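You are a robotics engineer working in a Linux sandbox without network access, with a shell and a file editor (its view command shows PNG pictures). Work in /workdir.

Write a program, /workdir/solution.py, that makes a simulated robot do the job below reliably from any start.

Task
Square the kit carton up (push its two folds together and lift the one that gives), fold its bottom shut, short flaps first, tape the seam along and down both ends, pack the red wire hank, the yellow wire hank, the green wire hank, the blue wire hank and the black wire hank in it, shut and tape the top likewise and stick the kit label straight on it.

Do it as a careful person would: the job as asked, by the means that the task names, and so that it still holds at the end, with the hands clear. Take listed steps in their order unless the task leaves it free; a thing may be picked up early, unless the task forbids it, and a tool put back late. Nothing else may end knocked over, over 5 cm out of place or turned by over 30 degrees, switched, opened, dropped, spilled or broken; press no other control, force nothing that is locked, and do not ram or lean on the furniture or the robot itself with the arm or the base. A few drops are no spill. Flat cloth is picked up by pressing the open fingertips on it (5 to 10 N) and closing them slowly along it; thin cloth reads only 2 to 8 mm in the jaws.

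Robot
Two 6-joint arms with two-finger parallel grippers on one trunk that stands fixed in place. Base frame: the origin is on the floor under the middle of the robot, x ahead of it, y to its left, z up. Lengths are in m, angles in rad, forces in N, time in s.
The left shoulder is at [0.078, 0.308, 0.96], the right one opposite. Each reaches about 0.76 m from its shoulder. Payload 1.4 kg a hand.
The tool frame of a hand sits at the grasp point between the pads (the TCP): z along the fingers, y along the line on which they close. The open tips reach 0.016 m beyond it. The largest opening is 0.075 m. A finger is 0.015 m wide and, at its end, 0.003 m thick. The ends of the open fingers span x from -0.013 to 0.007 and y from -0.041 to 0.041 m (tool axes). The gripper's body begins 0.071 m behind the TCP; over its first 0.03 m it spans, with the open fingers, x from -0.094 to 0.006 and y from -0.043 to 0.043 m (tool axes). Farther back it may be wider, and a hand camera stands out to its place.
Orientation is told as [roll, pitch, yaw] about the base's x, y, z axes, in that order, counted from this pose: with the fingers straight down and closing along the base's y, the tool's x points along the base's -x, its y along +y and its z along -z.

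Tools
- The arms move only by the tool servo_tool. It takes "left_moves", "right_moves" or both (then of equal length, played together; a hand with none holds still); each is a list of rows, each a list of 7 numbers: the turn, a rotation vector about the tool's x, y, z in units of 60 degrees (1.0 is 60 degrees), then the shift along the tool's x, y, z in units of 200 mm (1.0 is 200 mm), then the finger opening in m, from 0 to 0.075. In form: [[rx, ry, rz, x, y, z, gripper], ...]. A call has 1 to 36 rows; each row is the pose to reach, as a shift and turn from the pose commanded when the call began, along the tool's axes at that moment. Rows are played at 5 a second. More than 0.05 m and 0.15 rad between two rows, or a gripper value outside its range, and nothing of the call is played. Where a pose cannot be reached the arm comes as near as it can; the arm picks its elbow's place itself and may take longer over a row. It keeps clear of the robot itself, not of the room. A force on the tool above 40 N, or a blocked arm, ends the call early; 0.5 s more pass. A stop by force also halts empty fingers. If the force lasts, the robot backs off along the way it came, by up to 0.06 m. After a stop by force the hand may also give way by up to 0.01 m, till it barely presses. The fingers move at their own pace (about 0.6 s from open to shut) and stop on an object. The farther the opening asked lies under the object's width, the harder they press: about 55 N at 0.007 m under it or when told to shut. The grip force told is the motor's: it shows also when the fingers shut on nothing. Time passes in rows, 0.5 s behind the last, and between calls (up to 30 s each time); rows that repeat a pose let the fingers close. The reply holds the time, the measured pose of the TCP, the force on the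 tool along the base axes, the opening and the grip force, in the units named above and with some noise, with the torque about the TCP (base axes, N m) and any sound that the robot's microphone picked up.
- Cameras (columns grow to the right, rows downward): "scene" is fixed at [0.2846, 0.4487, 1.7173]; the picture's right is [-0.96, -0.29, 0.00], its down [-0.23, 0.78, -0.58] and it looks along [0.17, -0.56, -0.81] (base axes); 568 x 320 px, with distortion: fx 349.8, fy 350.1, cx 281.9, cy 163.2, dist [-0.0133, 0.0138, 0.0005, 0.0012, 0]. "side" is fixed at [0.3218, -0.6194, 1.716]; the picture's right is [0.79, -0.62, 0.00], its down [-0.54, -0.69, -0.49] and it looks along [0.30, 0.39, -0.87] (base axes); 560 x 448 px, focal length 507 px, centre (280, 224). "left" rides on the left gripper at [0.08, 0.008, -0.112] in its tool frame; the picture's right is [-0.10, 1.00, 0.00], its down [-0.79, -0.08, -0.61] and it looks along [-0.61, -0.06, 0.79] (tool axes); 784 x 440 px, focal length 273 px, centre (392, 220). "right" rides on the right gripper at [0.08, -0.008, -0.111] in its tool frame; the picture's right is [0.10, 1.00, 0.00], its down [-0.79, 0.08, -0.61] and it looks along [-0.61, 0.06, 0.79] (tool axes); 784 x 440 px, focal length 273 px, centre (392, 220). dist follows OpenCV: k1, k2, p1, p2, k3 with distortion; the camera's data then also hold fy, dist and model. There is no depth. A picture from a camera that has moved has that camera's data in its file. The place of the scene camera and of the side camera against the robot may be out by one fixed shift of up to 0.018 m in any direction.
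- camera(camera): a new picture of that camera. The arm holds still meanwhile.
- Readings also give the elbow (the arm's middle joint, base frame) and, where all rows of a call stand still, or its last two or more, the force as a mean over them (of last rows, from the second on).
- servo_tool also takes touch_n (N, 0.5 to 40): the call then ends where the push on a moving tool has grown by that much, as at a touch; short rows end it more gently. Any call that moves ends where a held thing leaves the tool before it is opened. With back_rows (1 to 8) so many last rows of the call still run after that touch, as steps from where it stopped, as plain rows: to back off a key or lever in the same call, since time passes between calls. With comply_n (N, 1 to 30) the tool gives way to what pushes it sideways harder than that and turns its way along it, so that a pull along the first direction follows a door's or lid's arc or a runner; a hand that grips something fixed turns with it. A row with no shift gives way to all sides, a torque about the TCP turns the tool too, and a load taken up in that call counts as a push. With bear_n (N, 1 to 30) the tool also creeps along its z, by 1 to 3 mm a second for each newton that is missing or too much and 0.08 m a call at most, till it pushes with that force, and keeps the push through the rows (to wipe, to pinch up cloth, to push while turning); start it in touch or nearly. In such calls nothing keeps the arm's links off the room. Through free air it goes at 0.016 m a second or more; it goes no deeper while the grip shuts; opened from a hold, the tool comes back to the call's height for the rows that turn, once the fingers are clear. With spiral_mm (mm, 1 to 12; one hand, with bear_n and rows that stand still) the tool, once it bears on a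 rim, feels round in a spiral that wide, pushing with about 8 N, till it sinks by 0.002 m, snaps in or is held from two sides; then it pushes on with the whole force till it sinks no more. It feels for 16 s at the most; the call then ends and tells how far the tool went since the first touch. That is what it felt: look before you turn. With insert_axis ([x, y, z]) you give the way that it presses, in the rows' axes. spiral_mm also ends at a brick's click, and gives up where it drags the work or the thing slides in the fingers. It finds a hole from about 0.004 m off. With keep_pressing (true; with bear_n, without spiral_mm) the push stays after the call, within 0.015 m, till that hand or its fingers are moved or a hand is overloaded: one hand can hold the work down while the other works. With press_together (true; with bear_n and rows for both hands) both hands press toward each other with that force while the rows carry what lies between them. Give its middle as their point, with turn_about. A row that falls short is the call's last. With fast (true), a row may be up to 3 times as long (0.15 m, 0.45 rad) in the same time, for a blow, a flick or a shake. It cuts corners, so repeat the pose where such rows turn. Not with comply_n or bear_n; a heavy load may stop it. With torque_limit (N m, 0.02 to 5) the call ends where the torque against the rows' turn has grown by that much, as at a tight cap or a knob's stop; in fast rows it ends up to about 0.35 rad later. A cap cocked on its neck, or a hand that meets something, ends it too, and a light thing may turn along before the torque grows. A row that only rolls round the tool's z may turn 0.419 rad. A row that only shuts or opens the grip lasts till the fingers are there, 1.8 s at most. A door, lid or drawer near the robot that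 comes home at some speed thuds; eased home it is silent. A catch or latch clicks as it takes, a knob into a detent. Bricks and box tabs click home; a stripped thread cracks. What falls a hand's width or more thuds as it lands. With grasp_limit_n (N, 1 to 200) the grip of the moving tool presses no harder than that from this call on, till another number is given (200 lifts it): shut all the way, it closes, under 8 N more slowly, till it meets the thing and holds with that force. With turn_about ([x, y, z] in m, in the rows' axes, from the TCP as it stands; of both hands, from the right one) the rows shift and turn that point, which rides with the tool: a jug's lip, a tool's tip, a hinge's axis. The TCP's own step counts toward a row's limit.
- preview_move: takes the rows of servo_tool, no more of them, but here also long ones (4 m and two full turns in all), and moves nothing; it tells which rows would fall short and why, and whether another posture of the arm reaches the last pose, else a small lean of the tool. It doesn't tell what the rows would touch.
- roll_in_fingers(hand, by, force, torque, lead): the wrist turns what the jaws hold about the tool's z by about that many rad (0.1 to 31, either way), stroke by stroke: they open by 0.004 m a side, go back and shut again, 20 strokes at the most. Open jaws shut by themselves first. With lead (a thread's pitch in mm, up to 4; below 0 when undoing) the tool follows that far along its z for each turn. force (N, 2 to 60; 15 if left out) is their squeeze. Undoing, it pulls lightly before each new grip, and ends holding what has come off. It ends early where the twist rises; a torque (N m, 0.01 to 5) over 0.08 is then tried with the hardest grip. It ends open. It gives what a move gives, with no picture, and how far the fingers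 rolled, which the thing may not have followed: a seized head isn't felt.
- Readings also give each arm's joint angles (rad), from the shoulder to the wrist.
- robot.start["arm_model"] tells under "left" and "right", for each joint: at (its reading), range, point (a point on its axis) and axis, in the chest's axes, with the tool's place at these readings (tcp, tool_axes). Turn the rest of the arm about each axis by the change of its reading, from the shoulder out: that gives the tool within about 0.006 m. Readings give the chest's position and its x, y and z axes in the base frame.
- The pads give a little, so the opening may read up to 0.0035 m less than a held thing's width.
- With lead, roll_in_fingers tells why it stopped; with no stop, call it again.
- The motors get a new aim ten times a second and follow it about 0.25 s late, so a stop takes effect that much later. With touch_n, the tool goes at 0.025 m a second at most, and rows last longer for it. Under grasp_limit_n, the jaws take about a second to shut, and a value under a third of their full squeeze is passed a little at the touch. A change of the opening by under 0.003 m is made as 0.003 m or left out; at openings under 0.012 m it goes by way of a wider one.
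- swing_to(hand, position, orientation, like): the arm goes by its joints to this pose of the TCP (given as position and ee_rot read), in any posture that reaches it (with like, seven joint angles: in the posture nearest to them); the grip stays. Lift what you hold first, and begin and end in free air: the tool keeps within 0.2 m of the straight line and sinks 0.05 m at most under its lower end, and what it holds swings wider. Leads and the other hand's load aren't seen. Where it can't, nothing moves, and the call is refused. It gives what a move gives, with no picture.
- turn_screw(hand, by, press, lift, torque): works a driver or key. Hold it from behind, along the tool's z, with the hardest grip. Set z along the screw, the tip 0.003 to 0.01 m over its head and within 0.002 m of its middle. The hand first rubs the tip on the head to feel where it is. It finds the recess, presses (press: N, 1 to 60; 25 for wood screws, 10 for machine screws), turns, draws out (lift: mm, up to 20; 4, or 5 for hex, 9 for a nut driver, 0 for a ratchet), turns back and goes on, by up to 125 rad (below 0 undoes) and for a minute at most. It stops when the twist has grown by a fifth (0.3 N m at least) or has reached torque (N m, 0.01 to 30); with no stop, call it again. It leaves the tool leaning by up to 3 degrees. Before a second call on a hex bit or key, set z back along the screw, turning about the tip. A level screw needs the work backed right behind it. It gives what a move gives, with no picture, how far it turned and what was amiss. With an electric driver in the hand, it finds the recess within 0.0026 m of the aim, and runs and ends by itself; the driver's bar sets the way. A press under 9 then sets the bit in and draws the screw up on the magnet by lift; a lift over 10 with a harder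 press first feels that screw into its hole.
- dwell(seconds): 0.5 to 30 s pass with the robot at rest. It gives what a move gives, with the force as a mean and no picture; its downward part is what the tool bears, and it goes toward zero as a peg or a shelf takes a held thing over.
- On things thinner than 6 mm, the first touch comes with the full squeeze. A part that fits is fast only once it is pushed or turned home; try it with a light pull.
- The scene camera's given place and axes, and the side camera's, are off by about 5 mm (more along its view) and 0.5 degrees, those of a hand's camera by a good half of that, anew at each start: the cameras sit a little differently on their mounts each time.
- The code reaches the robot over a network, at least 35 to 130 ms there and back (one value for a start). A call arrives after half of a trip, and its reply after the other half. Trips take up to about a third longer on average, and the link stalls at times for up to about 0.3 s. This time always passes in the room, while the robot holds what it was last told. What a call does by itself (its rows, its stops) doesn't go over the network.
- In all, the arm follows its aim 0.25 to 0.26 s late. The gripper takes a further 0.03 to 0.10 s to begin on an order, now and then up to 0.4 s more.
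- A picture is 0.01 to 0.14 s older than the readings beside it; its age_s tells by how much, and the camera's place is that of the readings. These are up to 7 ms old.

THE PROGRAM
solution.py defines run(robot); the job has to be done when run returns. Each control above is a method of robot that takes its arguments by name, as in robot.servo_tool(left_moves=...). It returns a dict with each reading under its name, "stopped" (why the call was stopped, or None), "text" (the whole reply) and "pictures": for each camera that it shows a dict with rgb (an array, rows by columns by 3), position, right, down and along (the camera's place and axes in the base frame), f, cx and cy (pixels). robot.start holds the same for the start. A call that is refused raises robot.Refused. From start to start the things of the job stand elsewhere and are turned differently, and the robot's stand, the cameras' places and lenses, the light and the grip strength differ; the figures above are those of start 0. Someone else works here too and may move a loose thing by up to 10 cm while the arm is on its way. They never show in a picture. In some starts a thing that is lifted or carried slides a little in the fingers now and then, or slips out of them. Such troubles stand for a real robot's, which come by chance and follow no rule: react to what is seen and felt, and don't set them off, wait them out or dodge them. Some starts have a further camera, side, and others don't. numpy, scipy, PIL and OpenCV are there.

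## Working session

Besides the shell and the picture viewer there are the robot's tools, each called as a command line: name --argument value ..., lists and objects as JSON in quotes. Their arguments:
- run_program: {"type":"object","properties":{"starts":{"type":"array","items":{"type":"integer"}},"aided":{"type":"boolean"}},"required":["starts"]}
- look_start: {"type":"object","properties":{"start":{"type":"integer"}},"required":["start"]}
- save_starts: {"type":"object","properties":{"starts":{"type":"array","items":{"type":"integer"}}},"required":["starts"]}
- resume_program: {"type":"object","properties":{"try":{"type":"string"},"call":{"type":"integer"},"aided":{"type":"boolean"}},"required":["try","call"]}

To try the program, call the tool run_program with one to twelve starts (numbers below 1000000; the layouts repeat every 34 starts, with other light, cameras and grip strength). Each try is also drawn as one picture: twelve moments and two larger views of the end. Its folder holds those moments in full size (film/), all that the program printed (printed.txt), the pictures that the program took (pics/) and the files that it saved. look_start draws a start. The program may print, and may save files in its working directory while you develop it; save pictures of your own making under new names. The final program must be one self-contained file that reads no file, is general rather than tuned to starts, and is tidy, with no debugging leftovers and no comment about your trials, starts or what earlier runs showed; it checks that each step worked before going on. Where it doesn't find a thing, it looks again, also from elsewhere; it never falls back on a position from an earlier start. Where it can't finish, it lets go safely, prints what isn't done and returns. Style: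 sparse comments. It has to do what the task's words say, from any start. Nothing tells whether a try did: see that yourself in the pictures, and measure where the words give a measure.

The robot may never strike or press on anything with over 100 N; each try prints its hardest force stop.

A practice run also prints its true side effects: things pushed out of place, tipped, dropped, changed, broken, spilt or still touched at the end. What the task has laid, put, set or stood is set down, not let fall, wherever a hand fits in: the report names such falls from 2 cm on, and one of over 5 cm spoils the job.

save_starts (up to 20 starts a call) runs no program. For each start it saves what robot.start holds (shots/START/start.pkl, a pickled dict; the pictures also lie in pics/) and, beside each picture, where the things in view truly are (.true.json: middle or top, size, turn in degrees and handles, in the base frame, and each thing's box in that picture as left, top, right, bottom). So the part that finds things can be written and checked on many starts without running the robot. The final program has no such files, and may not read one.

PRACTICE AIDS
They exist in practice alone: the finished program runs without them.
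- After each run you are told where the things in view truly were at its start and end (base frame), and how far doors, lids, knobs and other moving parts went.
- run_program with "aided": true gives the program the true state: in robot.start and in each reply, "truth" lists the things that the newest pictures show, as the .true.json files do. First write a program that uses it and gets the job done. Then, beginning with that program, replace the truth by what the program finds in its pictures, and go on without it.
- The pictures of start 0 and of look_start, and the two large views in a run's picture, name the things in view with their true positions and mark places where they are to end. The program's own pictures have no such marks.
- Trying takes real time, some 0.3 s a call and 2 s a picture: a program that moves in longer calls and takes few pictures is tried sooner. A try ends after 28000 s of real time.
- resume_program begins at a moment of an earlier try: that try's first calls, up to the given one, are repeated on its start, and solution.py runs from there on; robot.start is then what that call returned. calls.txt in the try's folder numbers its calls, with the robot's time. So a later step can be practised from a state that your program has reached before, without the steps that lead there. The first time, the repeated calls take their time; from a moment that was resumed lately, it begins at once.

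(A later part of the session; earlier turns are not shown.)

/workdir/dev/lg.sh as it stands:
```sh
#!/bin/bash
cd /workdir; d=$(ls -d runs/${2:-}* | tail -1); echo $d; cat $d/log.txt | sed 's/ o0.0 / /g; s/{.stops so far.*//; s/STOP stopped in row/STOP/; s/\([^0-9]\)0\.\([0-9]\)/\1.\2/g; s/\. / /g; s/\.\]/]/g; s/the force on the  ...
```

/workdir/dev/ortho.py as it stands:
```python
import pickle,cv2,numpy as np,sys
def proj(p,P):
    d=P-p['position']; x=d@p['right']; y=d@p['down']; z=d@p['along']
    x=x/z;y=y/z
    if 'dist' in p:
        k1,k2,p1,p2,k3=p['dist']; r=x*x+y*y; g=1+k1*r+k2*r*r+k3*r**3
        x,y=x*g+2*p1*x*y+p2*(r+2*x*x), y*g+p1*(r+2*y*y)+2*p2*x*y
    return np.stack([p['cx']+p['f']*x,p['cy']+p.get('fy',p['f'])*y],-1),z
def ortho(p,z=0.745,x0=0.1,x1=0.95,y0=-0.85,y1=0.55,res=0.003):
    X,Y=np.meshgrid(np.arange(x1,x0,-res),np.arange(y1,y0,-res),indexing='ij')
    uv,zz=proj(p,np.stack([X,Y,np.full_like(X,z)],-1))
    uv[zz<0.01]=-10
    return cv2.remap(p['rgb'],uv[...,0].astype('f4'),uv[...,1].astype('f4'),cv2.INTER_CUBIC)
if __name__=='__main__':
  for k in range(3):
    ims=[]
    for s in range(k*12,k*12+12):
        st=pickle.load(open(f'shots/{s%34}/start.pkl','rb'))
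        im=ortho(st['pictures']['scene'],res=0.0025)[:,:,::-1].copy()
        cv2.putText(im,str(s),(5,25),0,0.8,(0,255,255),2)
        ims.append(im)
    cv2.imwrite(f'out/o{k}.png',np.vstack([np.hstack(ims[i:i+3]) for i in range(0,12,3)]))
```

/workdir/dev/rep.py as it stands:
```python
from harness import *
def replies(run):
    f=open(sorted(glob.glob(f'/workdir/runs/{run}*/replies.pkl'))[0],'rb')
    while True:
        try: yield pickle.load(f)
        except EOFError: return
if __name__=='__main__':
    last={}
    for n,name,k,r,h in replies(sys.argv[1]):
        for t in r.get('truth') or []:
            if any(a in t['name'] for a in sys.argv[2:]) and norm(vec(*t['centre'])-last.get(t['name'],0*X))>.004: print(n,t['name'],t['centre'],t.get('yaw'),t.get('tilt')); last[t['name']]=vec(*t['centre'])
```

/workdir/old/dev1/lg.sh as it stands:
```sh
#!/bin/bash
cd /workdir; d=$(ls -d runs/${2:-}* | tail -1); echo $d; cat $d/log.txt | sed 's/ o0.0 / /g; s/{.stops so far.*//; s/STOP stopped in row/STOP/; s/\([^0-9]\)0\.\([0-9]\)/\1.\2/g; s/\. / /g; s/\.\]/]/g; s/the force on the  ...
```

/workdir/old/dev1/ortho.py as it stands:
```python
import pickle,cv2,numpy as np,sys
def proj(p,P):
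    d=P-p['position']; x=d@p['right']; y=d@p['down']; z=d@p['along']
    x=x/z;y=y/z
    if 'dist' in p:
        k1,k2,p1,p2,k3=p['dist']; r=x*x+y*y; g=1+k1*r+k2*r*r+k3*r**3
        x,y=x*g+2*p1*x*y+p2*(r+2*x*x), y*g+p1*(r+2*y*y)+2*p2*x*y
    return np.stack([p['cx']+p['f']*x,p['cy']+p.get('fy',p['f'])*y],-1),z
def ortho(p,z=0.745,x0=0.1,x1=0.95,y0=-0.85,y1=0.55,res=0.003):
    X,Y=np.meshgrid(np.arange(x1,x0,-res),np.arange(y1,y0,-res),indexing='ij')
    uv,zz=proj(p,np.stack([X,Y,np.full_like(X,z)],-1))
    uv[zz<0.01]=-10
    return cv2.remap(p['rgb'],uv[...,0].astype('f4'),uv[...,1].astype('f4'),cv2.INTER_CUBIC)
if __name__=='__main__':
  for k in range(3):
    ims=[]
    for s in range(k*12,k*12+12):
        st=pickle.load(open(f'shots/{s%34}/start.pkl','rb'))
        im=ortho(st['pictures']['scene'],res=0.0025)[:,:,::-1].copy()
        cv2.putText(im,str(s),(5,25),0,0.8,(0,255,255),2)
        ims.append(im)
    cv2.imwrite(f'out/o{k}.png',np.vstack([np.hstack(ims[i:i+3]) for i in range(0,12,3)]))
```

```bash
cd /workdir && python dev/sum.py 090
```

```text
090_start35: G335 [.   .06] L118 [.09 .04] {survey .688} [1x s1024 m0]@18 clear_hanks@18 square_up STOP#55:squeeze_open:337 [5x s142 m5]@80 stand_up [3x s171 m11]@101 fold_short [2x s155 m4]@121 fold_long [4x s80 m16]@155 seal G50 [.06 .2 ] {heard True 1} {cover 1.0 .25714934} [1x s160 m4]@196 tip_over [2x s108 m10]@212 set_upright [2x s114 m12]@228 pack REACH#244:put_in:764(the arm can't take that pose from this p) {kin.Failed: the yellow hank cannot be gripped} [1x s131 m3] t 430 

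090_start43: G275 [.07 .04] L196 [.06 .02] {survey .698} [1x s1003 m3]@18 clear_hanks@35 square_up [3x s179 m6]@74 stand_up [3x s153 m9]@95 fold_short [2x s127 m5]@115 fold_long {kin.Failed: the long flaps cannot be shut} [17x s66 m29] t 372 

090_start44: G281 [.   .02] L242 [.11 .02] {survey .71} [1x s826 m1]@18 clear_hanks@54 square_up STOP#143:squeeze_open:337 {kin.Failed: the carton does not open} [26x s158 m9] t 335 

090_start46: G191 [.   .04] L173 [.07 .05] {survey .785} [1x s899 m3]@18 clear_hanks@37 square_up STOP#65:squeeze_open:350 [3x s135 m6]@80 stand_up [3x s145 m13]@103 fold_short [2x s165 m9]@122 fold_long [4x s122 m10]@157 seal G56 [.03 .2 ] {heard True 1} {cover 1.0 .2885906} [1x s178 m7]@201 tip_over [2x s123 m9]@216 set_upright [2x s148 m9]@232 pack [5x s145 m7]@328 fold_short [2x s164 m9]@347 fold_long [4x s123 m22]@382 seal G59 [.02 .19] {heard True 1} {cover 1.0 .28701788} [1x s175 m4]@427 stick_label L39 [.05 .29] {left (1, -15) 15.0} L61 [.05 .22] REACH#448:lay_label:853(the arm would meet the other arm) REACH#454:lay_label:855(the arm would meet the other arm) L81 [.09 .  ] L83 [.09 .  ] {skew .057} [4x s150 m13]@479@480 t 696 

090_start49: G203 [.   .05] L202 [.06 .03] {survey .716} [1x s1038 m0]@18 clear_hanks {kin.Failed: the red hank is not to be seen} t 104 

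090_start54: G153 [.   .04] L156 [.09 .01] {survey .722} [1x s900 m0]@18 clear_hanks@53 square_up [3x s177 m0]@94 stand_up [3x s102 m13]@115 fold_short [2x s139 m7]@135 fold_long [4x s102 m20]@170 seal G28 [.06 .14] {heard True 1} {cover 1.0 .26058066} [1x s148 m7]@215 tip_over [2x s107 m10]@231 set_upright [2x s146 m13]@247 pack [5x s146 m8]@345 fold_short [2x s165 m9]@364 fold_long [4x s126 m17]@399 seal G26 [.05 .17] {heard True 1} {cover 1.0 .20557532} [1x s193 m0]@443 stick_label L45 [.06 .01] {right (1, 15) 15.0} L31 [.06 .07] L72 [.07 .  ] L75 [.07 .  ] {skew 1.788} [4x s128 m26]@496@497 t 743 

090_start55: G174 [.   .05] L107 [.13 .04] {survey .761} [1x s823 m0]@18 clear_hanks@35 square_up STOP#77:squeeze_open:350 [5x s157 m2]@91 stand_up [3x s99 m11]@112 fold_short [2x s116 m9]@132 fold_long [4x s66 m9]@168 seal G36 [.06 .3 ] {heard True 1} REACH#206:put_gun_back:591(the arm can't take that pose from this p) {cover 1.0 .30689052} [1x s127 m5]@213 tip_over [2x s115 m5]@228 set_upright [2x s89 m13]@244 pack [5x s74 m14]@337 fold_short [2x s94 m11]@363 fold_long REACH#393:fold_long:515(the arm would meet the robot's body) [4x s75 m8]@399 seal G42 [.   .16] REACH#418:brace:621(the arm would meet the robot's body) REACH#424:tape:631(the arm would meet the robot's body) {kin.Failed: the right hand cannot reach [ .11 -.161 1.006] [-.53 .17 2.94 1.63 -1.25 -1.11]} t 657 

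090_start56: G180 [.   .03] L100 [.07 .04] {survey .801} [1x s811 m1]@18 clear_hanks {kin.Failed: the yellow hank cannot be gripped} t 154 

090_start59: G287 [.   .05] L128 [.12 .08] {survey .695} [1x s1016 m0]@18 clear_hanks@18 square_up [5x s154 m4]@73 stand_up [3x s99 m14]@94 fold_short [2x s137 m6]@113 fold_long [4x s66 m6]@148 seal G44 [.12 .14] {heard True 1} {cover 1.0 .2826184} [1x s145 m7]@194 tip_over [2x s111 m7]@210 set_upright [2x s99 m15]@226 pack {kin.Failed: the red hank cannot be gripped} t 452 

090_start60: G142 [.   .03] L240 [.08 .03] {survey .678} [1x s1050 m0]@18 clear_hanks@48 square_up STOP#90:squeeze_open:350 [5x s182 m4]@105 stand_up [3x s154 m10]@126 fold_short [2x s156 m5]@146 fold_long [4x s119 m6]@181 seal G40 [.03 .22] {heard True 1} STOP#217:put_gun_back:585 {cover 1.0 .2942837} [1x s179 m4]@225 tip_over [2x s124 m6]@241 set_upright [2x s149 m6]@258 pack REACH#294:put_in:764(the arm can't take that pose from this p) [5x s114 m8]@354 fold_short [2x s144 m10]@373 fold_long [4x s88 m11]@408 seal G47 [.  .1] G41 [.01 .16] {heard True 1} {cover 1.0 .24305841} [1x s155 m4]@461 stick_label L49 [.08 .03] {right (-1, 0) 15.0} REACH#472:fly:93(the arm would meet the other arm) L55 [.21 .03] L76 [.08 .  ] L84 [.08 .  ] {skew -.278} [4x s154 m12]@514@515 t 736 

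090_start64: G234 [.   .04] L161 [.09 .03] {survey .689} [1x s1218 m0]@18 clear_hanks@18 square_up [3x s176 m1]@58 stand_up [3x s149 m10]@80 fold_short [2x s158 m5]@99 fold_long [4x s93 m18]@133 seal G55 [.2  .18] {heard True 1} {cover 1.0 .23602718} [1x s178 m3]@177 tip_over [2x s111 m11]@193 set_upright [2x s132 m10]@209 pack [5x s94 m7]@303 fold_short [2x s110 m10]@322 fold_long [10x s91 m23]@406 seal G53 [.2  .16] {heard True 1} {cover 1.0 .25156865} [1x s159 m3]@451 stick_label L33 [.07 .04] {right (-1, 0) 15.0} REACH#462:fly:93(the arm would meet the other arm) L44 [.22 .03] L72 [.07 .  ] L71 [.07 .  ] {skew .627} [4x s165 m12]@505@506 t 747 

090_start66: G164 [.   .04] L171 [.08 .03] {survey .794} [1x s805 m1]@18 clear_hanks@69 square_up STOP#117:squeeze_open:350 [5x s173 m5]@131 stand_up [3x s182 m8]@152 fold_short [2x s160 m8]@171 fold_long [4x s137 m17]@206 seal G64 [.07 .21] {heard True 1} {cover 1.0 .26416844} [1x s175 m7]@252 tip_over [2x s124 m8]@268 set_upright [2x s127 m7]@284 pack [5x s101 m10]@379 fold_short [2x s89 m8]@399 fold_long [4x s132 m21]@434 seal G62 [.07 .25] STOP#464:brace:621 {heard True 0} {cover 1.0 .094467506} STOP#489:seal:676 G78 [.01 .18] STOP#510:brace:621 STOP#515:tape:631 {heard False 0} REACH#615:carry_box:444(the arm would meet the robot's body) {kin.Failed: the right hand cannot reach [ .103 -.298 1.066] [-3.01 -.69 1.99 2.43 .03 3.2 ]} [16x s19 m84] t 876 
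```

```bash
cd /workdir && H=400 dev/lg.sh 200 090_start44 | sed -n '/square_up/,$p' | head -75
```

```text
== square_up
#55 t96.7 fly:93  L[.352 -.162 .855] F[7 -11 -2] e[-6 -2 -4][0 1 -1] R[.43 -.342 .857] F[2 0 4] e[-1 0 -2][0 0 0]
Carton lying [ .403 -.253] [-4  2 -0  0 -0  0] 183 [.04 0  ]
#60 t99.1 land:306  L[.35 -.16 .771] F[0 -2 4] e[-8 0 -7][1 1 -1] R[.428 -.341 .774] F[1 0 4] e[-4 1 -4][0 1 0]
#61 t101.2 land:309  L[.354 -.167 .766] F[-2 2 8] e[-4 -7 10][-1 0 -1] R[.439 -.342 .767] F[-2 -0 11] e[7 0 11][0 -2 1]  | KBF=1 C[.34, -.251, .742] yaw-2.0 tilt0
#62 t105.1 slide_flat:299  L[.415 -.123 .763] F[-9 8 15] e[-6 -5 5][-1 2 -2] R[.345 -.3 .767] F[5 -6 3] e[29 -15 9][-4 -7 0]  | LTF=0 C[.346, -.171, .742] yaw-49.0 tilt0
#63 t106.5 slide_flat:300  L[.417 -.123 .791] F[-0 0 -5] e[-4 -4 3][-1 1 -1] R[.32 -.287 .789] F[-0 0 -5] e[4 -2 1][-1 -1 1]  | C[.343, -.167, .742] yaw-51.0 tilt0
#64 t109.4 slide_flat:301  L[.283 -.028 .963] F[5 -5 2] e[-4 -2 2][-1 1 -2] R[.313 -.276 1.004] F[-0 -2 -4] e[2 1 3][0 -1 0]
Carton lying [ .388 -.221] [-51   2   0   0  -0   0] 207 [.09 0  ]
#69 t113.9 fly:93  L[.346 -.127 .855] F[-5 9 0] e[-4 -2 -3][0 1 -1] R[.411 -.318 .857] F[-1 2 4] e[-2 -1 -2][0 1 0]
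Carton lying [ .387 -.222] [-51   2   0  -0  -0  -0] 176 [.05 .04]
#74 t116.2 land:306  L[.344 -.126 .772] F[1 -0 4] e[-6 -1 -6][0 1 -1] R[.41 -.317 .777] F[0 1 4] e[-3 0 -1][0 1 0]
#75 t118.3 land:309  L[.345 -.128 .765] F[-2 3 11] e[-5 -3 8][0 1 -1] R[.412 -.317 .768] F[-3 -0 14] e[-1 1 12][2 0 0]
#76 t122.4 slide_flat:299  L[.352 -.168 .763] F[-5 17 19] e[16 27 5][5 -1 2] R[.319 -.349 .768] F[6 -4 4] e[46 -26 10][-6 -11 1]
#77 t123.8 slide_flat:300  L[.336 -.192 .786] F[1 1 -6] e[-1 2 -2][1 0 -1] R[.275 -.328 .788] F[-1 -0 -5] e[2 -4 -1][-1 -1 0]
#78 t127.2 slide_flat:301  L[.253 -.035 .962] F[6 -7 3] e[3 2 1][0 -1 -1] R[.261 -.292 1.003] F[-1 -1 -4] e[1 1 2][0 0 0]
#79 cam left  | C[.325, -.208, .742] yaw-78.0 tilt0
Carton lying [ .338 -.277] [-78   2   0   0   0  -0] 208 [.07 .04]
#83 t131.3 fly:93  L[.32 -.177 .852] F[-4 8 2] e[-2 0 -6][0 0 -1] R[.336 -.376 .858] F[0 0 4] e[-2 -1 0][0 0 0]
Carton lying [ .337 -.28 ] [-78   2   0   0   0  -0] 158 [.04 .07]
#88 t133.7 land:306  L[.318 -.174 .771] F[1 -0 3] e[-4 3 -8][1 0 -1] R[.334 -.375 .777] F[1 0 4] e[-4 1 -1][0 1 0]
#89 t135.7 land:309  L[.32 -.179 .767] F[-3 5 10] e[-2 -2 10][0 0 -1] R[.342 -.376 .767] F[-3 -3 16] e[4 0 11][1 -2 0]
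#90 t138.4 slide_flat:299  L[.332 -.129 .764] F[3 -9 3] e[-4 -14 6][-2 -1 -3] R[.334 -.329 .768] F[3 -6 8] e[28 -14 10][-3 -7 0]
#91 t139.8 slide_flat:300  L[.331 -.12 .79 ] F[0 -0 -6] e[-5 -5 1][-1 1 -2] R[.31 -.316 .789] F[0 0 -5] e[4 -1 1][0 -1 1]
#92 t142.9 slide_flat:301  L[.246 -.04 .962] F[7 -6 2] e[-3 -3 1][0 0 -2] R[.263 -.292 1.003] F[2 -1 -3] e[3 1 3][0 -1 0]
#93 cam left  | C[.329, -.153, .742] yaw-81.0 tilt0
Carton lying [ .341 -.223] [-81   2  -0   0   0   0] 196 [.08 0  ]
#97 t147.2 fly:93  L[.323 -.125 .855] F[-6 7 -0] e[-4 -2 -3][0 1 -1] R[.339 -.324 .857] F[0 1 4] e[-1 0 -1][0 0 0]
Carton lying [ .341 -.223] [-81   2   0   0   0  -0] 167 [.05 .01]
#102 t149.5 land:306  L[.32 -.122 .772] F[-0 -1 3] e[-7 1 -6][0 1 -1] R[.337 -.323 .777] F[-0 1 4] e[-4 0 -1][0 1 0]
#103 t151.6 land:309  L[.322 -.124 .766] F[-4 4 13] e[-5 -1 9][0 1 -1] R[.339 -.323 .767] F[-5 -4 20] e[-1 0 11][2 0 0]
#104 t154.3 slide_flat:299  L[.326 -.134 .763] F[-8 13 19] e[-8 6 5][2 2 -1] R[.327 -.334 .768] F[7 -1 4] e[24 -2 9][0 -6 2]  | C[.335, -.164, .742] yaw-85.0 tilt0
#105 t155.7 slide_flat:300  L[.331 -.144 .791] F[1 1 -4] e[-3 -3 3][0 0 -1] R[.308 -.332 .791] F[-0 1 -6] e[6 0 3][0 -2 1]  | C[.335, -.165, .742] yaw-87.0 tilt0
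#106 t158.6 slide_flat:301  L[.247 -.039 .962] F[6 -6 3] e[-3 -2 1][0 0 -2] R[.262 -.291 1.003] F[0 -1 -4] e[2 2 2][0 -1 0]
Carton lying [ .338 -.236] [-87   2  -0   0   0   0] 210 [.07 .01]
#111 t163.1 fly:93  L[.322 -.045 .853] F[-7 6 1] e[0 0 -1][0 0 0] R[.342 -.437 .855] F[-7 6 1] o.0109 e[0 -3 -1][-1 0 0]
#113 cam right  | RW=2
Carton lying [ .336 -.235] [-87   2   0   0   0   0] 196 [.02 .01]
#116 t165.4 land:306  L[.316 -.042 .77 ] F[1 1 4] e[-4 2 -4][1 1 0] R[.339 -.433 .775] F[2 -1 2] o.0109 e[-2 0 -2][0 0 0]
#117 t167.5 land:309  L[.318 -.044 .755] F[0 2 8] e[-2 0 3][0 0 0] R[.34 -.434 .759] F[-1 1 8] o.0109 e[-1 -1 5][0 0 0]
#118 t168.7 land:309  L[.318 -.044 .755] F[-2 4 12] e[-2 0 8][0 0 0] R[.34 -.434 .759] F[-1 0 10] o.0108 e[-1 -1 10][0 0 0]
#119 t170.2 squeeze_open:337  L[.316 -.047 .756] F[-7 17 13] e[-3 17 1][3 2 0] R[.339 -.434 .76 ] F[-3 3 0] o.0109 e[-1 -1 1][0 0 0]
#120 t171.2 squeeze_open:337  L[.316 -.048 .756] F[-6 18 13] e[-3 20 1][4 2 0] R[.339 -.434 .76 ] F[-4 4 1] o.0109 e[-1 -1 1][0 0 0]
#121 t172.3 squeeze_open:337  L[.316 -.048 .756] F[-7 18 13] e[-3 20 1][4 2 0] R[.339 -.435 .76 ] F[-3 3 -0] o.0109 e[-1 -1 1][0 0 0]
#122 t173.3 squeeze_open:337  L[.316 -.048 .756] F[-6 19 14] e[-3 20 1][4 2 0] R[.339 -.435 .76 ] F[-4 3 1] o.0109 e[-1 -1 1][0 0 0]
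#123 t174.3 squeeze_open:337  L[.316 -.048 .756] F[-7 18 13] e[-3 20 1][4 2 0] R[.339 -.435 .76 ] F[-3 3 0] o.0109 e[-1 -1 1][0 0 0]
#124 t175.4 squeeze_open:337  L[.316 -.048 .756] F[-6 18 13] e[-3 20 1][4 2 0] R[.339 -.435 .76 ] F[-3 3 0] o.0109 e[-1 -1 1][0 0 0]
#125 t176.4 squeeze_open:337  L[.316 -.048 .756] F[-6 18 13] e[-3 20 1][4 2 0] R[.339 -.435 .76 ] F[-3 3 0] o.0109 e[-1 -1 1][0 0 0]
#126 t177.5 squeeze_open:337  L[.316 -.048 .756] F[-6 18 14] e[-3 20 1][4 2 0] R[.339 -.435 .76 ] F[-3 3 0] o.0109 e[-1 -1 1][0 0 0]
#127 t178.7 squeeze_open:347  L[.32 -.067 .766] F[3 -2 -1] e[4 -20 11][-5 -2 -1] R[.329 -.411 .77 ] F[0 -2 3] o.0109 e[-10 25 11][6 2 0]
#128 t180.0 squeeze_open:350  L[.319 -.101 .784] F[-1 2 -3] e[3 -53 29][-13 -4 -4] R[.314 -.372 .788] F[0 -1 2] o.0109 e[-25 63 28][15 7 -1]  | C[.335, -.161, .742] yaw-88.0 tilt0
span .323 .247
#129 t181.4 squeeze_open:358  L[.314 -.063 .761] F[0 -6 0] e[-2 -15 6][-4 -1 -2] R[.333 -.425 .765] F[-1 1 -2] o.0109 e[-6 10 6][3 1 0]
#130 t183.9 squeeze_open:359  L[.311 -.038 .857] F[-1 -2 -5] e[-4 -5 2][-1 1 -1] R[.342 -.461 .859] F[1 1 -4] o.0109 e[2 -1 0][0 0 0]  | C[.335, -.154, .742] yaw-88.0 tilt0
Carton lying [ .337 -.224] [-88   2   0   0  -0  -0] 204 [.03 0  ]
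#135 t186.2 fly:93  L[.319 -.035 .854] F[-9 6 -1] e[-4 -2 0][-1 1 -1] R[.339 -.418 .855] F[6 -6 -2] o.0079 e[0 2 -2][0 0 0]
Carton lying [ .337 -.224] [-88   2   0   0  -0  -0] 178 [.03 0  ]
#140 t188.5 land:306  L[.316 -.033 .771] F[0 -1 4] e[-6 0 -3][0 1 -1] R[.337 -.419 .775] F[1 -0 3] o.0079 e[-2 2 -1][0 0 0]
#141 t190.6 land:309  L[.317 -.035 .755] F[-1 -0 6] e[-5 -2 3][-1 1 -1] R[.339 -.421 .759] F[-0 -0 7] o.0078 e[0 0 4][0 0 0]
#142 t191.8 land:309  L[.318 -.035 .755] F[-2 2 10] e[-5 -2 8][-1 1 -1] R[.339 -.421 .759] F[-0 -0 9] o.0078 e[0 0 9][1 0 -1]
#143 t193.4 squeeze_open:337  L[.318 -.049 .757] F[-0 -2 -1] e[-1 6 2][1 1 0] R[.338 -.42 .76 ] F[-1 -1 1] o.0079 e[0 1 1][1 0 0] STOP 4 (left hand): force at 40 N (the readings are from after the sto
#144 t194.8 squeeze_open:337  L[.317 -.061 .756] F[-8 15 10] e[-2 8 1][1 1 0] R[.339 -.421 .759] F[4 -6 3] o.0073 e[0 0 0][0 0 0]
#145 t195.9 squeeze_open:337  L[.317 -.061 .756] F[-6 13 9] e[-2 10 1][1 1 0] R[.339 -.421 .759] F[5 -6 4] o.0073 e[0 0 0][0 0 0]
#146 t197.1 squeeze_open:347  L[.317 -.06 .757] F[6 -1 2] e[0 0 2][0 0 0] R[.339 -.417 .76 ] F[3 -11 4] o.0078 e[-1 3 1][1 0 0]
#147 t198.4 squeeze_open:350  L[.316 -.062 .758] F[4 5 1] e[-1 -1 3][-1 0 -1] R[.339 -.414 .761] F[3 -17 0] o.007 e[0 7 2][2 0 0]
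span .342 .336
#148 t199.4 squeeze_open:350  L[.315 -.064 .759] F[2 12 0] e[-2 -3 4][-1 0 -1] R[.339 -.412 .763] F[2 -18 -5] o.0065 e[0 9 -1][2 0 0]
span .342 .333
#149 t200.4 squeeze_open:350  L[.315 -.064 .759] F[3 12 1] e[-2 -3 4][-1 0 -1] R[.341 -.411 .777] F[2 -18 -4] o.0065 e[1 9 3][2 0 0]  | C[.336, -.165, .746] yaw-87.0 tilt3
span .342 .332
#150 t201.5 squeeze_open:350  L[.315 -.064 .758] F[4 12 2] e[-2 -3 4][-1 0 -1] R[.341 -.41 .787] F[1 -19 -4] o.0065 e[2 8 4][2 0 0]  | C[.336, -.165, .749] yaw-87.0 tilt4
span .342 .332
#151 t202.7 squeeze_open:350  L[.315 -.061 .757] F[4 5 2] e[-2 -1 3][-1 0 -1] R[.343 -.409 .807] F[1 -12 -2] o.007 e[4 5 5][1 0 0]  | C[.337, -.164, .755] yaw-87.0 tilt8
span .342 .333
#152 t204.0 squeeze_open:350  L[.316 -.06 .757] F[3 1 2] e[-1 1 2][0 0 -1] R[.346 -.407 .825] F[3 -11 -2] o.0072 e[7 -1 3][0 -1 0]  | C[.338, -.163, .761] yaw-86.0 tilt11
```

View /workdir/runs/090_start44/film.png

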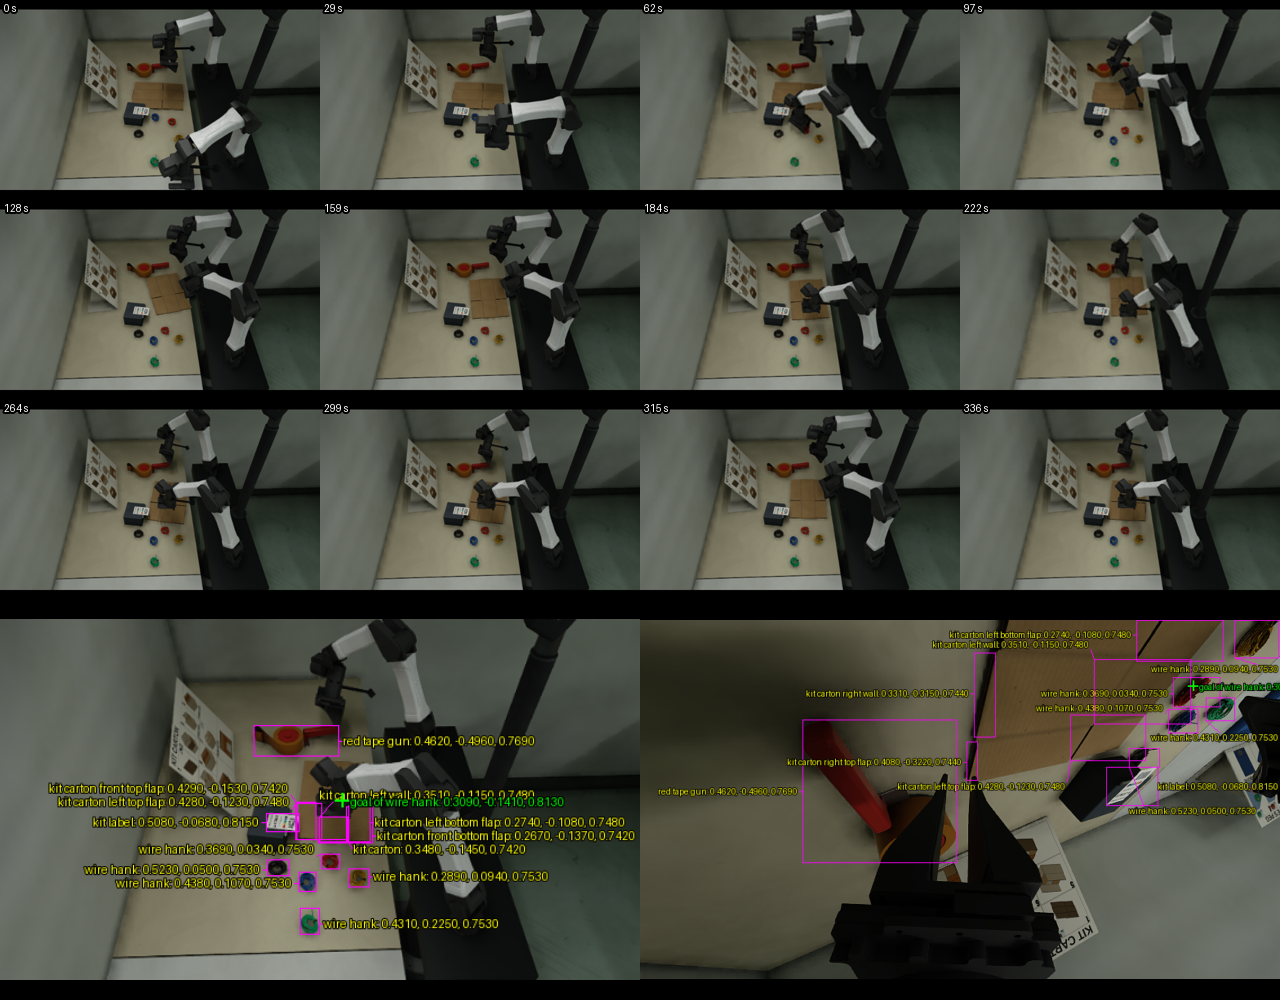

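```bash
cd /workdir && H=400 dev/lg.sh 170 090_start44 | sed -n '/^#153/,$p' | grep "squeeze\|span\|Carton" | awk 'NR<60' | cut -c1-170 | sed 's/squeeze_open//' | head -48
```

```text
#153 t205.8 :358  L[.319 -.056 .755] F[6 -7 2] e[2 4 1][0 -1 -1] R[.338 -.422 .759] F[2 0 4] o.0079 e[-1 -1 1][0 0 0]  | C[.336, -.167, .742] yaw-87.0 tilt0
#154 t208.3 :359  L[.314 -.042 .853] F[-2 -1 -5] e[-2 3 -1][1 1 0] R[.341 -.447 .858] F[1 1 -5] o.0079 e[1 -1 -1][0 0 0]
Carton lying [ .337 -.236] [-87   2   0   0  -0  -0] 203 [.03 .01]
Carton lying [ .338 -.237] [-87   2   0   0  -0  -0] 199 [.02 .01]
#167 t217.3 :337  L[.315 -.063 .765] F[-4 6 2] e[-4 -5 10][-1 0 -1] R[.34 -.438 .761] F[2 -0 0] o.0138 e[-1 -1 1][0 0 -1]
#168 t218.9 :337  L[.321 -.08 .762] F[-7 13 9] o.0001 e[0 2 7][-1 0 0] R[.34 -.438 .761] F[2 -2 0] o.0137 e[-1 -1 1][0 0 0]  | C[.339, -.181, .742] yaw-89.0 t
#169 t219.9 :337  L[.32 -.08 .762] F[-6 14 11] o.0001 e[0 6 7][0 1 0] R[.34 -.438 .761] F[1 -1 -0] o.0137 e[-1 -2 1][0 0 0]
#170 t221.2 :347  L[.32 -.081 .763] F[6 1 6] o.0003 e[-1 -1 8][-1 0 0] R[.34 -.435 .761] F[2 -5 0] o.0137 e[0 3 1][0 0 0]
#171 t222.4 :350  L[.319 -.084 .765] F[3 8 6] o.0008 e[-1 -4 10][-2 1 -1] R[.34 -.432 .763] F[1 -12 -3] o.0127 e[0 6 3][1 0 0]
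span .335 .33
#172 t223.5 :350  L[.322 -.157 .807] F[-2 0 -1] e[2 -77 52][-18 -6 -6] R[.307 -.356 .8 ] F[3 -2 -2] o.0139 e[-33 82 35][19 10 -2]  | C[.338, -.144, .742] yaw-
span .335 .172
#173 t225.1 :358  L[.321 -.089 .763] F[-0 -4 2] e[0 -9 8][-3 -1 -1] R[.34 -.437 .761] F[-5 6 5] o.0139 e[-1 1 1][1 0 0]
#174 t227.6 :359  L[.315 -.065 .854] F[-2 -0 -5] e[-5 1 -1][0 2 -1] R[.343 -.463 .86 ] F[1 2 -4] o.0139 e[1 0 0][0 0 0]  | C[.337, -.137, .742] yaw-91.0 tilt0
Carton lying [ .334 -.205] [-91   2   0   0  -0  -0] 189 [.03 0  ]
Carton lying [ .335 -.21 ] [-92   2   0   0  -0  -0] 187 [.04 0  ]
Carton lying [ .334 -.233] [-94   2   0   0   0  -0] 227 [.07 0  ]
Carton lying [ .333 -.232] [-94   2   0   0   0  -0] 188 [.02 .01]
#201 t254.5 :337  L[.332 -.059 .767] F[-3 3 1] e[-4 -7 12][-1 0 -1] R[.311 -.428 .76 ] F[4 -3 2] o.0108 e[-1 0 1][0 0 0]
#202 t256.1 :337  L[.333 -.075 .762] F[-6 11 9] o.0001 e[-1 2 7][-1 1 0] R[.311 -.429 .76 ] F[4 -3 -1] o.0106 e[-1 0 1][0 0 1]  | C[.341, -.176, .742] yaw-95.
#203 t257.2 :337  L[.333 -.076 .762] F[-6 14 10] o.0001 e[-1 5 7][0 1 0] R[.311 -.429 .76 ] F[4 -2 0] o.0105 e[-1 0 1][0 0 1]
#204 t258.4 :347  L[.333 -.077 .763] F[6 1 5] o.0003 e[0 -1 8][-1 1 0] R[.312 -.426 .761] F[3 -9 1] o.0106 e[0 3 1][0 0 1]
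#205 t259.7 :350  L[.326 -.123 .783] F[-1 2 -1] e[-7 -47 27][-11 -3 -5] R[.288 -.363 .784] F[2 -1 0] o.0109 e[-23 66 24][16 5 -1]  | C[.348, -.14, .742] yaw-1
span .333 .219
#206 t261.1 :358  L[.332 -.088 .763] F[-1 -4 2] e[-1 -12 8][-4 -1 -2] R[.301 -.414 .762] F[-1 1 -2] o.0109 e[-11 15 3][4 1 0]  | C[.349, -.137, .742] yaw-101.
#207 t263.6 :359  L[.329 -.06 .855] F[-2 -1 -5] e[-5 1 0][0 2 -1] R[.311 -.453 .86 ] F[0 1 -5] o.0109 e[2 0 0][0 -1 0]  | C[.349, -.131, .742] yaw-101.0 tilt0
Carton lying [ .335 -.198] [-101    2    0    0    0   -0] 189 [.03 0  ]
Carton lying [ .336 -.201] [-101    2    0    0    0   -0] 171 [.04 .01]
Carton lying [ .339 -.231] [-94   2   0   0   0  -0] 228 [.07 0  ]
Carton lying [ .338 -.23 ] [-94   3   0   0   0  -0] 183 [.02 .01]
#234 t290.1 :337  L[.335 -.057 .766] F[-2 4 -0] e[-4 -5 11][-1 0 -1] R[.317 -.424 .759] F[4 -4 -0] o.0058 e[-1 0 1][0 0 0]
#235 t291.5 :337  L[.337 -.075 .762] F[-6 12 8] o.0001 e[0 0 7][-1 0 -1] R[.317 -.424 .759] F[4 -4 1] o.0058 e[-1 0 1][0 0 1]  | C[.346, -.174, .742] yaw-95.0
#236 t292.6 :337  L[.337 -.076 .762] F[-6 14 10] o.0001 e[0 5 7][0 1 0] R[.317 -.424 .759] F[4 -4 0] o.0057 e[-1 0 1][0 0 1]
#237 t293.8 :347  L[.337 -.076 .763] F[6 1 6] o.0003 e[0 0 8][-1 1 0] R[.317 -.421 .76 ] F[6 -11 2] o.0056 e[0 3 1][0 0 1]
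#238 t295.1 :350  L[.33 -.125 .783] F[-0 1 -1] e[-7 -49 28][-11 -3 -5] R[.294 -.358 .783] F[1 -2 1] o.006 e[-23 66 24][16 5 -1]  | C[.354, -.139, .742] yaw-10
span .33 .214
#239 t296.5 :358  L[.338 -.085 .764] F[3 -4 3] e[1 -9 9][-3 -1 -1] R[.307 -.409 .762] F[-1 3 -1] o.006 e[-10 15 3][4 1 0]  | C[.355, -.137, .742] yaw-101.0 ti
#240 t299.0 :359  L[.332 -.06 .854] F[-1 -1 -5] e[-6 1 -1][0 2 -1] R[.318 -.45 .858] F[2 1 -4] o.006 e[3 -1 0][0 -1 0]  | C[.354, -.132, .742] yaw-101.0 tilt0
Carton lying [ .339 -.199] [-101    2    0    0    0   -0] 200 [.03 0  ]
Carton lying [ .341 -.202] [-101    2    0    0    0   -0] 167 [.04 0  ]
Carton lying [ .338 -.231] [-93   2   0   0   0   0] 231 [.07 0  ]
Carton lying [ .337 -.231] [-93   2   0   0   0   0] 187 [.02 .01]
#267 t325.7 :337  L[.329 -.058 .765] F[-3 4 -1] e[-4 -5 10][-1 0 -1] R[.32 -.433 .762] F[-1 3 -0] o.0159 e[-1 0 1][0 0 0]
#268 t327.4 :337  L[.333 -.077 .762] F[-7 12 8] o.0001 e[0 1 7][-1 1 0] R[.319 -.434 .761] F[-2 2 -0] o.0159 e[-1 -2 1][0 0 0]  | C[.345, -.178, .742] yaw-94.
#269 t328.4 :337  L[.333 -.08 .762] F[-6 13 9] o.0001 e[0 3 7][0 1 0] R[.319 -.436 .762] F[-1 2 0] o.0159 e[-1 -4 1][-1 -1 1]  | C[.345, -.181, .742] yaw-94.0
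#270 t329.7 :347  L[.332 -.081 .763] F[5 2 9] o.0001 e[0 0 8][-1 1 0] R[.32 -.433 .762] F[-4 0 3] o.0156 e[0 3 1][0 0 1]
#271 t330.9 :350  L[.325 -.127 .781] F[-2 4 2] e[-8 -47 26][-10 -2 -4] R[.303 -.376 .786] F[1 -1 2] o.0161 e[-16 60 25][15 5 -1]  | C[.348, -.16, .742] yaw-96
span .333 .226
```

```bash
cd /workdir && for s in 46 54 35 55; do echo == $s; H=400 dev/lg.sh 190 090_start$s | grep "squeeze_open:3[345]\|span" | sed 's/squeeze_open//; s/ o.01[0-9]*//' | head -14; done
```

```text
== 46
#60 t88.7 :337  L[.439 -.008 .757] F[-9 9 5] e[-2 -3 1][0 1 0] R[.478 -.375 .758] F[-6 4 -1] e[0 0 2][0 0 0]  | C[.458, -.115, .742] yaw-84.0 tilt0
#61 t90.0 :337  L[.441 -.015 .757] F[-11 14 8] e[-2 10 1][2 1 1] R[.478 -.376 .759] F[-6 2 -0] e[0 -2 2][0 0 1]  | C[.459, -.121, .742] yaw-84.0 tilt0
#62 t91.0 :337  L[.441 -.015 .757] F[-10 14 10] e[-2 11 1][2 2 1] R[.478 -.377 .759] F[-6 2 -1] e[0 -2 2][0 0 1]
#63 t92.2 :347  L[.441 -.015 .758] F[8 1 3] e[0 0 2][0 0 0] R[.477 -.371 .759] F[-4 -2 1] e[-1 6 2][1 0 1]
#64 t93.4 :350  L[.441 -.017 .759] F[6 8 3] e[0 -2 3][0 0 -1] R[.477 -.368 .761] F[-4 -10 -2] o.0099 e[-1 9 4][1 0 1]
span .341 .336
#65 t94.8 :350  L[.441 -.014 .758] F[0 1 -0] e[0 1 2][0 0 0] R[.477 -.372 .761] F[-0 -1 -1] e[-1 4 0][1 0 1] STOP 2 (left hand): blocked
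span .341 .343
#66 t96.2 :350  L[.44 -.019 .759] F[-6 24 9] e[-1 -4 3][0 -1 -1] R[.475 -.364 .775] F[7 -21 -2] o.0096 e[-3 12 4][2 1 0]  | LW=8 RW=8
span .341 .33
#67 t97.2 :350  L[.44 -.019 .758] F[-9 24 10] e[-1 -4 3][0 -1 -1] R[.475 -.362 .786] F[0 -19 -2] o.0096 e[-3 12 5][2 1 0]  | LW=13 RW=13
span .341 .328
#68 t98.2 :350  L[.441 -.017 .758] F[-8 18 12] e[0 -2 2][0 0 0] R[.476 -.358 .808] F[-0 -13 -2] e[-2 12 8][1 1 0]  | LW=22 RW=22
span .341 .326
== 54
#76 t120.2 :337  L[.406 -.009 .758] F[-8 6 5] e[-7 -5 2][0 1 0] R[.407 -.375 .759] F[-4 2 -0] e[0 -1 1][0 0 0]  | C[.422, -.116, .742] yaw-90.0 tilt0
#77 t121.8 :337  L[.408 -.015 .758] F[-9 13 10] e[-5 7 2][1 2 0] R[.407 -.375 .759] F[-3 2 0] e[0 -1 1][0 0 1]  | C[.423, -.12, .742] yaw-90.0 tilt0
#78 t122.8 :337  L[.408 -.016 .758] F[-9 13 9] e[-5 8 2][1 2 0] R[.408 -.376 .759] F[-4 1 -1] e[0 -2 1][0 0 1]
#79 t124.0 :347  L[.408 -.016 .759] F[8 2 5] e[0 0 3][0 0 0] R[.405 -.371 .76 ] F[-2 -4 -0] e[-2 4 2][1 0 1]
#80 t125.2 :350  L[.408 -.018 .76 ] F[6 8 3] e[1 -2 4][0 0 0] R[.41 -.368 .764] F[-3 -8 -0] e[2 8 6][2 0 1]
span .338 .333
#81 t126.3 :350  L[.408 -.019 .761] F[8 12 3] e[0 -3 5][-1 0 0] R[.41 -.367 .766] F[3 -16 -6] o.0097 e[3 9 3][2 -1 1]  | LW=4 RW=4
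span .338 .33
#82 t127.3 :350  L[.408 -.019 .761] F[8 13 2] e[0 -4 5][-1 0 0] R[.411 -.365 .779] F[-0 -19 -3] o.0097 e[3 10 7][3 -1 1]  | LW=9 RW=9
span .338 .328
#83 t128.3 :350  L[.408 -.019 .761] F[4 14 2] e[0 -3 5][-1 0 0] R[.411 -.363 .79 ] F[-1 -17 -2] o.0097 e[3 11 8][3 -1 0]  | LW=14 RW=14
span .338 .326
#84 t129.5 :350  L[.408 -.017 .76 ] F[7 7 4] e[1 -2 4][0 0 0] R[.412 -.358 .81 ] F[-1 -12 -2] e[4 11 9][3 -1 0]  | LW=23 RW=23 C[.425, -.12, .742] yaw-89.0 tilt0
span .338 .323
== 35
#55 t80.3 :337  L[.345 -.023 .76 ] F[0 -3 -1] e[1 4 2][-1 1 0] R[.377 -.395 .759] F[-0 -1 1] e[-1 0 2][0 0 0] STOP 4 (left hand): force at 40 N (the readings are from afte
#56 t81.7 :337  L[.345 -.03 .758] F[-6 14 9] e[-2 13 1][2 1 1] R[.377 -.395 .757] F[-3 1 8] e[0 -1 0][0 0 0]
#57 t82.7 :337  L[.345 -.031 .758] F[-7 14 10] e[-2 15 1][2 2 1] R[.377 -.395 .757] F[-2 -0 9] e[0 -1 0][0 0 0]
#58 t83.6 :337  L[.345 -.031 .758] F[-6 15 11] e[-2 15 1][2 2 1] R[.377 -.395 .757] F[-3 0 9] e[0 -1 0][0 0 0]
#59 t84.6 :337  L[.345 -.031 .758] F[-7 15 11] e[-2 15 1][2 2 1] R[.377 -.395 .757] F[-3 0 9] e[0 -1 0][0 0 0]
#60 t85.6 :337  L[.345 -.031 .758] F[-6 14 11] e[-2 15 1][2 2 1] R[.377 -.395 .757] F[-3 0 9] e[0 -1 0][0 0 0]
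#61 t86.5 :337  L[.345 -.031 .758] F[-6 14 11] e[-2 15 1][2 2 1] R[.377 -.395 .757] F[-3 0 9] e[0 -1 0][0 0 0]
#62 t87.5 :337  L[.345 -.031 .758] F[-6 14 11] e[-2 15 1][3 2 1] R[.377 -.396 .757] F[-3 -0 9] e[0 -1 0][0 0 0]
#63 t88.7 :347  L[.345 -.03 .759] F[5 0 1] e[0 1 2][1 0 0] R[.376 -.393 .758] F[-6 -2 8] e[-2 3 1][1 0 0]
#64 t89.9 :350  L[.344 -.032 .76 ] F[5 7 2] e[-1 -1 3][0 0 -1] R[.375 -.389 .758] F[-6 -8 4] e[-2 6 1][1 1 0]
span .347 .342
#65 t90.9 :350  L[.344 -.033 .761] F[2 13 1] e[-1 -3 3][0 0 -1] R[.374 -.387 .763] F[2 -16 -4] o.0094 e[-3 8 1][2 1 0]  | LW=4 RW=4
span .347 .338
#66 t91.8 :350  L[.344 -.034 .761] F[2 13 2] e[-1 -3 3][0 0 -1] R[.374 -.386 .777] F[3 -18 -3] o.0097 e[-4 9 5][2 1 0]  | LW=9 RW=9
== 55
#72 t106.0 :337  L[.429 -.025 .756] F[-9 9 6] e[-2 0 1][0 1 0] R[.429 -.391 .758] F[8 -6 0] e[0 0 1][0 0 0]  | C[.442, -.13, .742] yaw-90.0 tilt0
#73 t107.3 :337  L[.43 -.031 .756] F[-9 14 8] e[-1 7 1][1 1 0] R[.429 -.391 .758] F[8 -6 0] e[0 0 1][0 0 0]  | C[.442, -.135, .742] yaw-90.0 tilt0
#74 t108.3 :337  L[.43 -.031 .756] F[-9 14 9] e[-1 8 1][1 1 0] R[.429 -.391 .758] F[8 -6 0] e[0 0 1][0 0 0]
#75 t109.5 :347  L[.431 -.031 .758] F[10 1 2] e[1 0 3][0 0 0] R[.427 -.387 .758] F[5 -10 0] e[-2 3 2][1 0 0]
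#76 t110.8 :350  L[.431 -.034 .759] F[6 9 3] e[1 -2 4][0 -1 0] R[.427 -.384 .759] F[4 -17 -4] o.0099 e[-2 7 2][1 0 0]
span .339 .334
#77 t112.3 :350  L[.431 -.03 .758] F[-0 3 2] e[1 1 3][0 0 0] R[.426 -.389 .758] F[-0 -2 0] e[-3 1 -3][0 0 0] STOP 2 (left hand): blocked
span .339 .342
#78 t113.8 :350  L[.431 -.036 .758] F[-8 27 9] e[0 -5 3][0 -1 0] R[.428 -.381 .775] F[-1 -18 -3] o.0095 e[0 9 4][1 1 1]  | LW=8 RW=8
span .339 .328
#79 t114.8 :350  L[.431 -.036 .758] F[-10 27 10] e[0 -5 3][0 -1 0] R[.428 -.379 .788] F[-1 -18 -2] o.0095 e[-1 9 7][2 1 0]  | LW=14 RW=14
span .339 .327
#80 t115.9 :350  L[.43 -.034 .757] F[-10 22 11] e[0 -3 2][0 0 0] R[.429 -.374 .809] F[-3 -13 -1] e[0 10 9][2 0 0]  | LW=23 RW=23
span .339 .323
```

```bash
cd /workdir && H=400 dev/lg.sh 200 090_start44 | sed -n '/^#154/,/^#168/p;/^#19[0-9]/,/^#201/p' | grep -v Carton | head -24; python dev/crop.py 090_start44 0.33 -0.06 0.75 0.07 4 110-164; grep "cam" runs/090_start44/log.txt | sed -n '45,75p' | cut -c1-20 | tr '\n' ' '
```

```text
#154 t208.3 squeeze_open:359  L[.314 -.042 .853] F[-2 -1 -5] e[-2 3 -1][1 1 0] R[.341 -.447 .858] F[1 1 -5] o.0079 e[1 -1 -1][0 0 0]
#159 t210.4 fly:93  L[.319 -.039 .851] F[-8 5 -0] e[-3 5 -2][2 1 0] R[.34 -.435 .855] F[6 -6 -2] o.0139 e[-1 1 -2][0 0 0]
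#164 t212.7 land:306  L[.316 -.036 .769] F[-0 -3 4] e[-6 9 -5][2 1 0] R[.34 -.435 .776] F[0 -2 3] o.0139 e[-2 1 -1][0 0 0]
#165 t214.8 land:309  L[.318 -.037 .755] F[-0 -0 8] e[-4 8 3][1 1 0] R[.341 -.436 .76 ] F[0 -1 8] o.0139 e[0 0 6][0 0 0]
#166 t216.0 land:309  L[.318 -.037 .755] F[-1 2 10] o.0001 e[-4 8 8][1 1 0] R[.341 -.437 .76 ] F[-1 -0 11] o.0138 e[0 0 10][0 0 0]
#167 t217.3 squeeze_open:337  L[.315 -.063 .765] F[-4 6 2] e[-4 -5 10][-1 0 -1] R[.34 -.438 .761] F[2 -0 0] o.0138 e[-1 -1 1][0 0 -1]
#168 t218.9 squeeze_open:337  L[.321 -.08 .762] F[-7 13 9] o.0001 e[0 2 7][-1 0 0] R[.34 -.438 .761] F[2 -2 0] o.0137 e[-1 -1 1][0 0 0]  | C[.339, -.181, .742] yaw-89.0 tilt0
#193 t247.7 fly:93  L[.342 -.036 .851] F[-8 6 0] e[0 6 -3][1 1 0] R[.313 -.433 .855] F[-5 5 0] o.0109 e[-1 -3 -2][-1 0 0]
#198 t249.9 land:306  L[.336 -.031 .77 ] F[1 -2 3] e[-5 10 -4][2 1 0] R[.311 -.428 .775] F[-0 -1 3] o.0109 e[-2 2 -2][0 0 0]
#199 t252.0 land:309  L[.337 -.032 .755] F[-2 1 7] e[-4 8 3][1 1 0] R[.312 -.429 .76 ] F[-1 -1 9] o.0109 e[-1 0 5][0 0 0]
#200 t253.2 land:309  L[.337 -.032 .755] F[-2 2 11] e[-4 8 8][1 1 0] R[.312 -.429 .76 ] F[-3 0 12] o.0109 e[-1 0 10][0 0 0]
#201 t254.5 squeeze_open:337  L[.332 -.059 .767] F[-3 3 1] e[-4 -7 12][-1 0 -1] R[.311 -.428 .76 ] F[4 -3 2] o.0108 e[-1 0 1][0 0 0]
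#107 cam left #108 cam right #109 cam scene #110 cam side #112 cam left #113 cam right  | RW #114 cam scene #115 cam side #131 cam left #132 cam right #133 cam scene #134 cam side #136 cam left #137 cam right #138 cam scene #139 cam side #155 cam left #156 cam right #157 cam scene #158 cam side #160 cam left #161 cam right #162 cam scene #163 cam side #175 cam left #176 cam right #177 cam scene #178 cam side #180 cam left #181 cam right #182 cam scene 
```

```bash
cd /workdir && H=400 dev/lg.sh 200 090_start49 | sed -n '/clear_hanks/,$p' | head -52 | tail -36; cd dev; python rep.py 090_start49 hank | tail -8
```

```text
#34 t63.2 park:253  L[.314 .139 .768] F[-0 0 0] o.0748 e[-3 1 5][0 1 0]
#35 t64.6 park:254  L[.32 .137 .832] F[0 -1 -3] o.0748 e[2 -1 1][0 0 0]
parked blue [.32  .14  .751] [.319 .146 .751]
#37 t70.0 fly:93  L[.252 -.041 .869] F[-6 11 -1] o.0748 e[-2 -1 -1][0 1 0]
#38 t71.1 take_hank:212  L[.251 -.04 .826] F[-1 0 2] o.0748 e[-2 0 -5][0 1 0]
#39 t72.1 take_hank:213  L[.253 -.041 .827] F[4 -6 -1] o.0748 e[-1 -1 -4][0 0 0]
#40 t73.0 take_hank:213  L[.253 -.04 .832] F[5 -11 -1] o.0748 e[0 0 1][0 0 0]
hank moved [ .001 -.001  .001]
#42 t74.5 take_hank:218  L[.255 -.039 .789] F[0 -1 2] o.0748 e[0 1 -2][0 0 0]
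#43 t75.9 take_hank:220  L[.254 -.038 .76 ] F[-2 2 5] o.0746 e[-1 3 -1][1 0 0]
#44 t77.6 take_hank:221  L[.263 -.038 .765] F[0 0 7] e[9 3 4][1 -3 -1]
#45 t79.2 take_hank:228  L[.263 -.037 .761] F[1 0 5] o.0746 e[9 3 0][1 -2 -1]
#46 t80.7 take_hank:229  L[.262 -.039 .832] F[1 0 -5] o.0748 e[7 1 1][1 -2 -1]
#48 t83.0 fly:93  L[.279 -.041 .87 ] F[-7 11 -1] o.0748 e[4 2 0][1 -1 0]
#49 t84.2 take_hank:212  L[.277 -.04 .827] F[0 -1 3] o.0748 e[2 4 -4][1 -1 0]
#50 t85.1 take_hank:213  L[.276 -.045 .83 ] F[-2 1 -4] o.0748 e[1 -1 -1][0 0 0]
hank moved [.002 .001 0   ]
#52 t86.6 take_hank:218  L[.276 -.044 .788] F[-1 -2 3] o.0748 e[-1 -1 -3][0 0 0]
#53 t87.5 take_hank:219  L[.276 -.041 .788] F[5 -10 -3] o.0748 e[-1 2 -3][0 0 0]
#54 t88.5 take_hank:219  L[.278 -.044 .791] F[-2 -0 -4] o.0748 e[0 -1 0][0 0 0]
#55 t89.8 take_hank:220  L[.275 -.042 .76 ] F[-0 -1 5] o.0748 e[-2 2 -1][1 0 0]
#56 t91.8 take_hank:221  L[.28 -.039 .765] F[0 -1 7] e[2 4 4][1 -1 0]
#57 t93.3 take_hank:228  L[.277 -.042 .76 ] F[-0 1 4] o.075 e[0 1 -1][0 0 0]
#58 t94.9 take_hank:229  L[.279 -.044 .832] F[-0 0 -4] o.075 e[2 -1 1][0 0 0]
#64 t99.0 fly:93  L[.316 .267 1.029] F[5 -3 5] o.0498 e[0 -1 -1][0 0 0] R[.334 -.175 1.003] F[6 2 5] e[1 1 1][0 0 0]
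#69 t101.3 fly:93  L[.428 .164 .999] F[-7 5 -4] o.0498 e[0 -1 -3][0 1 0] R[.419 -.266 1 ] F[-7 -1 -4] e[2 1 -2][0 0 0]
#74 t104.0 fly:93  L[.243 .138 1.03 ] F[5 -2 2] o.0498 e[-4 0 0][0 1 -1] R[.264 -.329 1.031] F[3 2 3] e[-3 1 1][0 0 0]
Traceback (most recent call last):
  File "/workdir/dev/harness.py", line 74, in play
    try: (name(job,*args) if callable(name) else getattr(job,name)(*args))
                                                 ~~~~~~~~~~~~~~~~~^^^^^^^
  File "/workdir/src/job.py", line 269, in clear_hanks
    if self.park(self.take_hank(colour, .87), colour, area, .87):
                 ~~~~~~~~~~~~~~^^^^^^^^^^^^^^
  File "/workdir/src/job.py", line 230, in take_hank
    self.find_hank(colour, hand)
77 wire hank [0.39, 0.21, 0.753] -103.0 0
77 wire hank [0.317, 0.138, 0.753] -30.0 0
77 wire hank [0.404, 0.08, 0.753] 93.0 0
78 wire hank [0.248, 0.134, 1.027] 16.0 25
78 wire hank [0.288, 0.06, 0.753] -4.0 0
78 wire hank [0.39, 0.21, 0.753] -103.0 0
78 wire hank [0.317, 0.138, 0.753] -30.0 0
78 wire hank [0.404, 0.08, 0.753] 93.0 0
```

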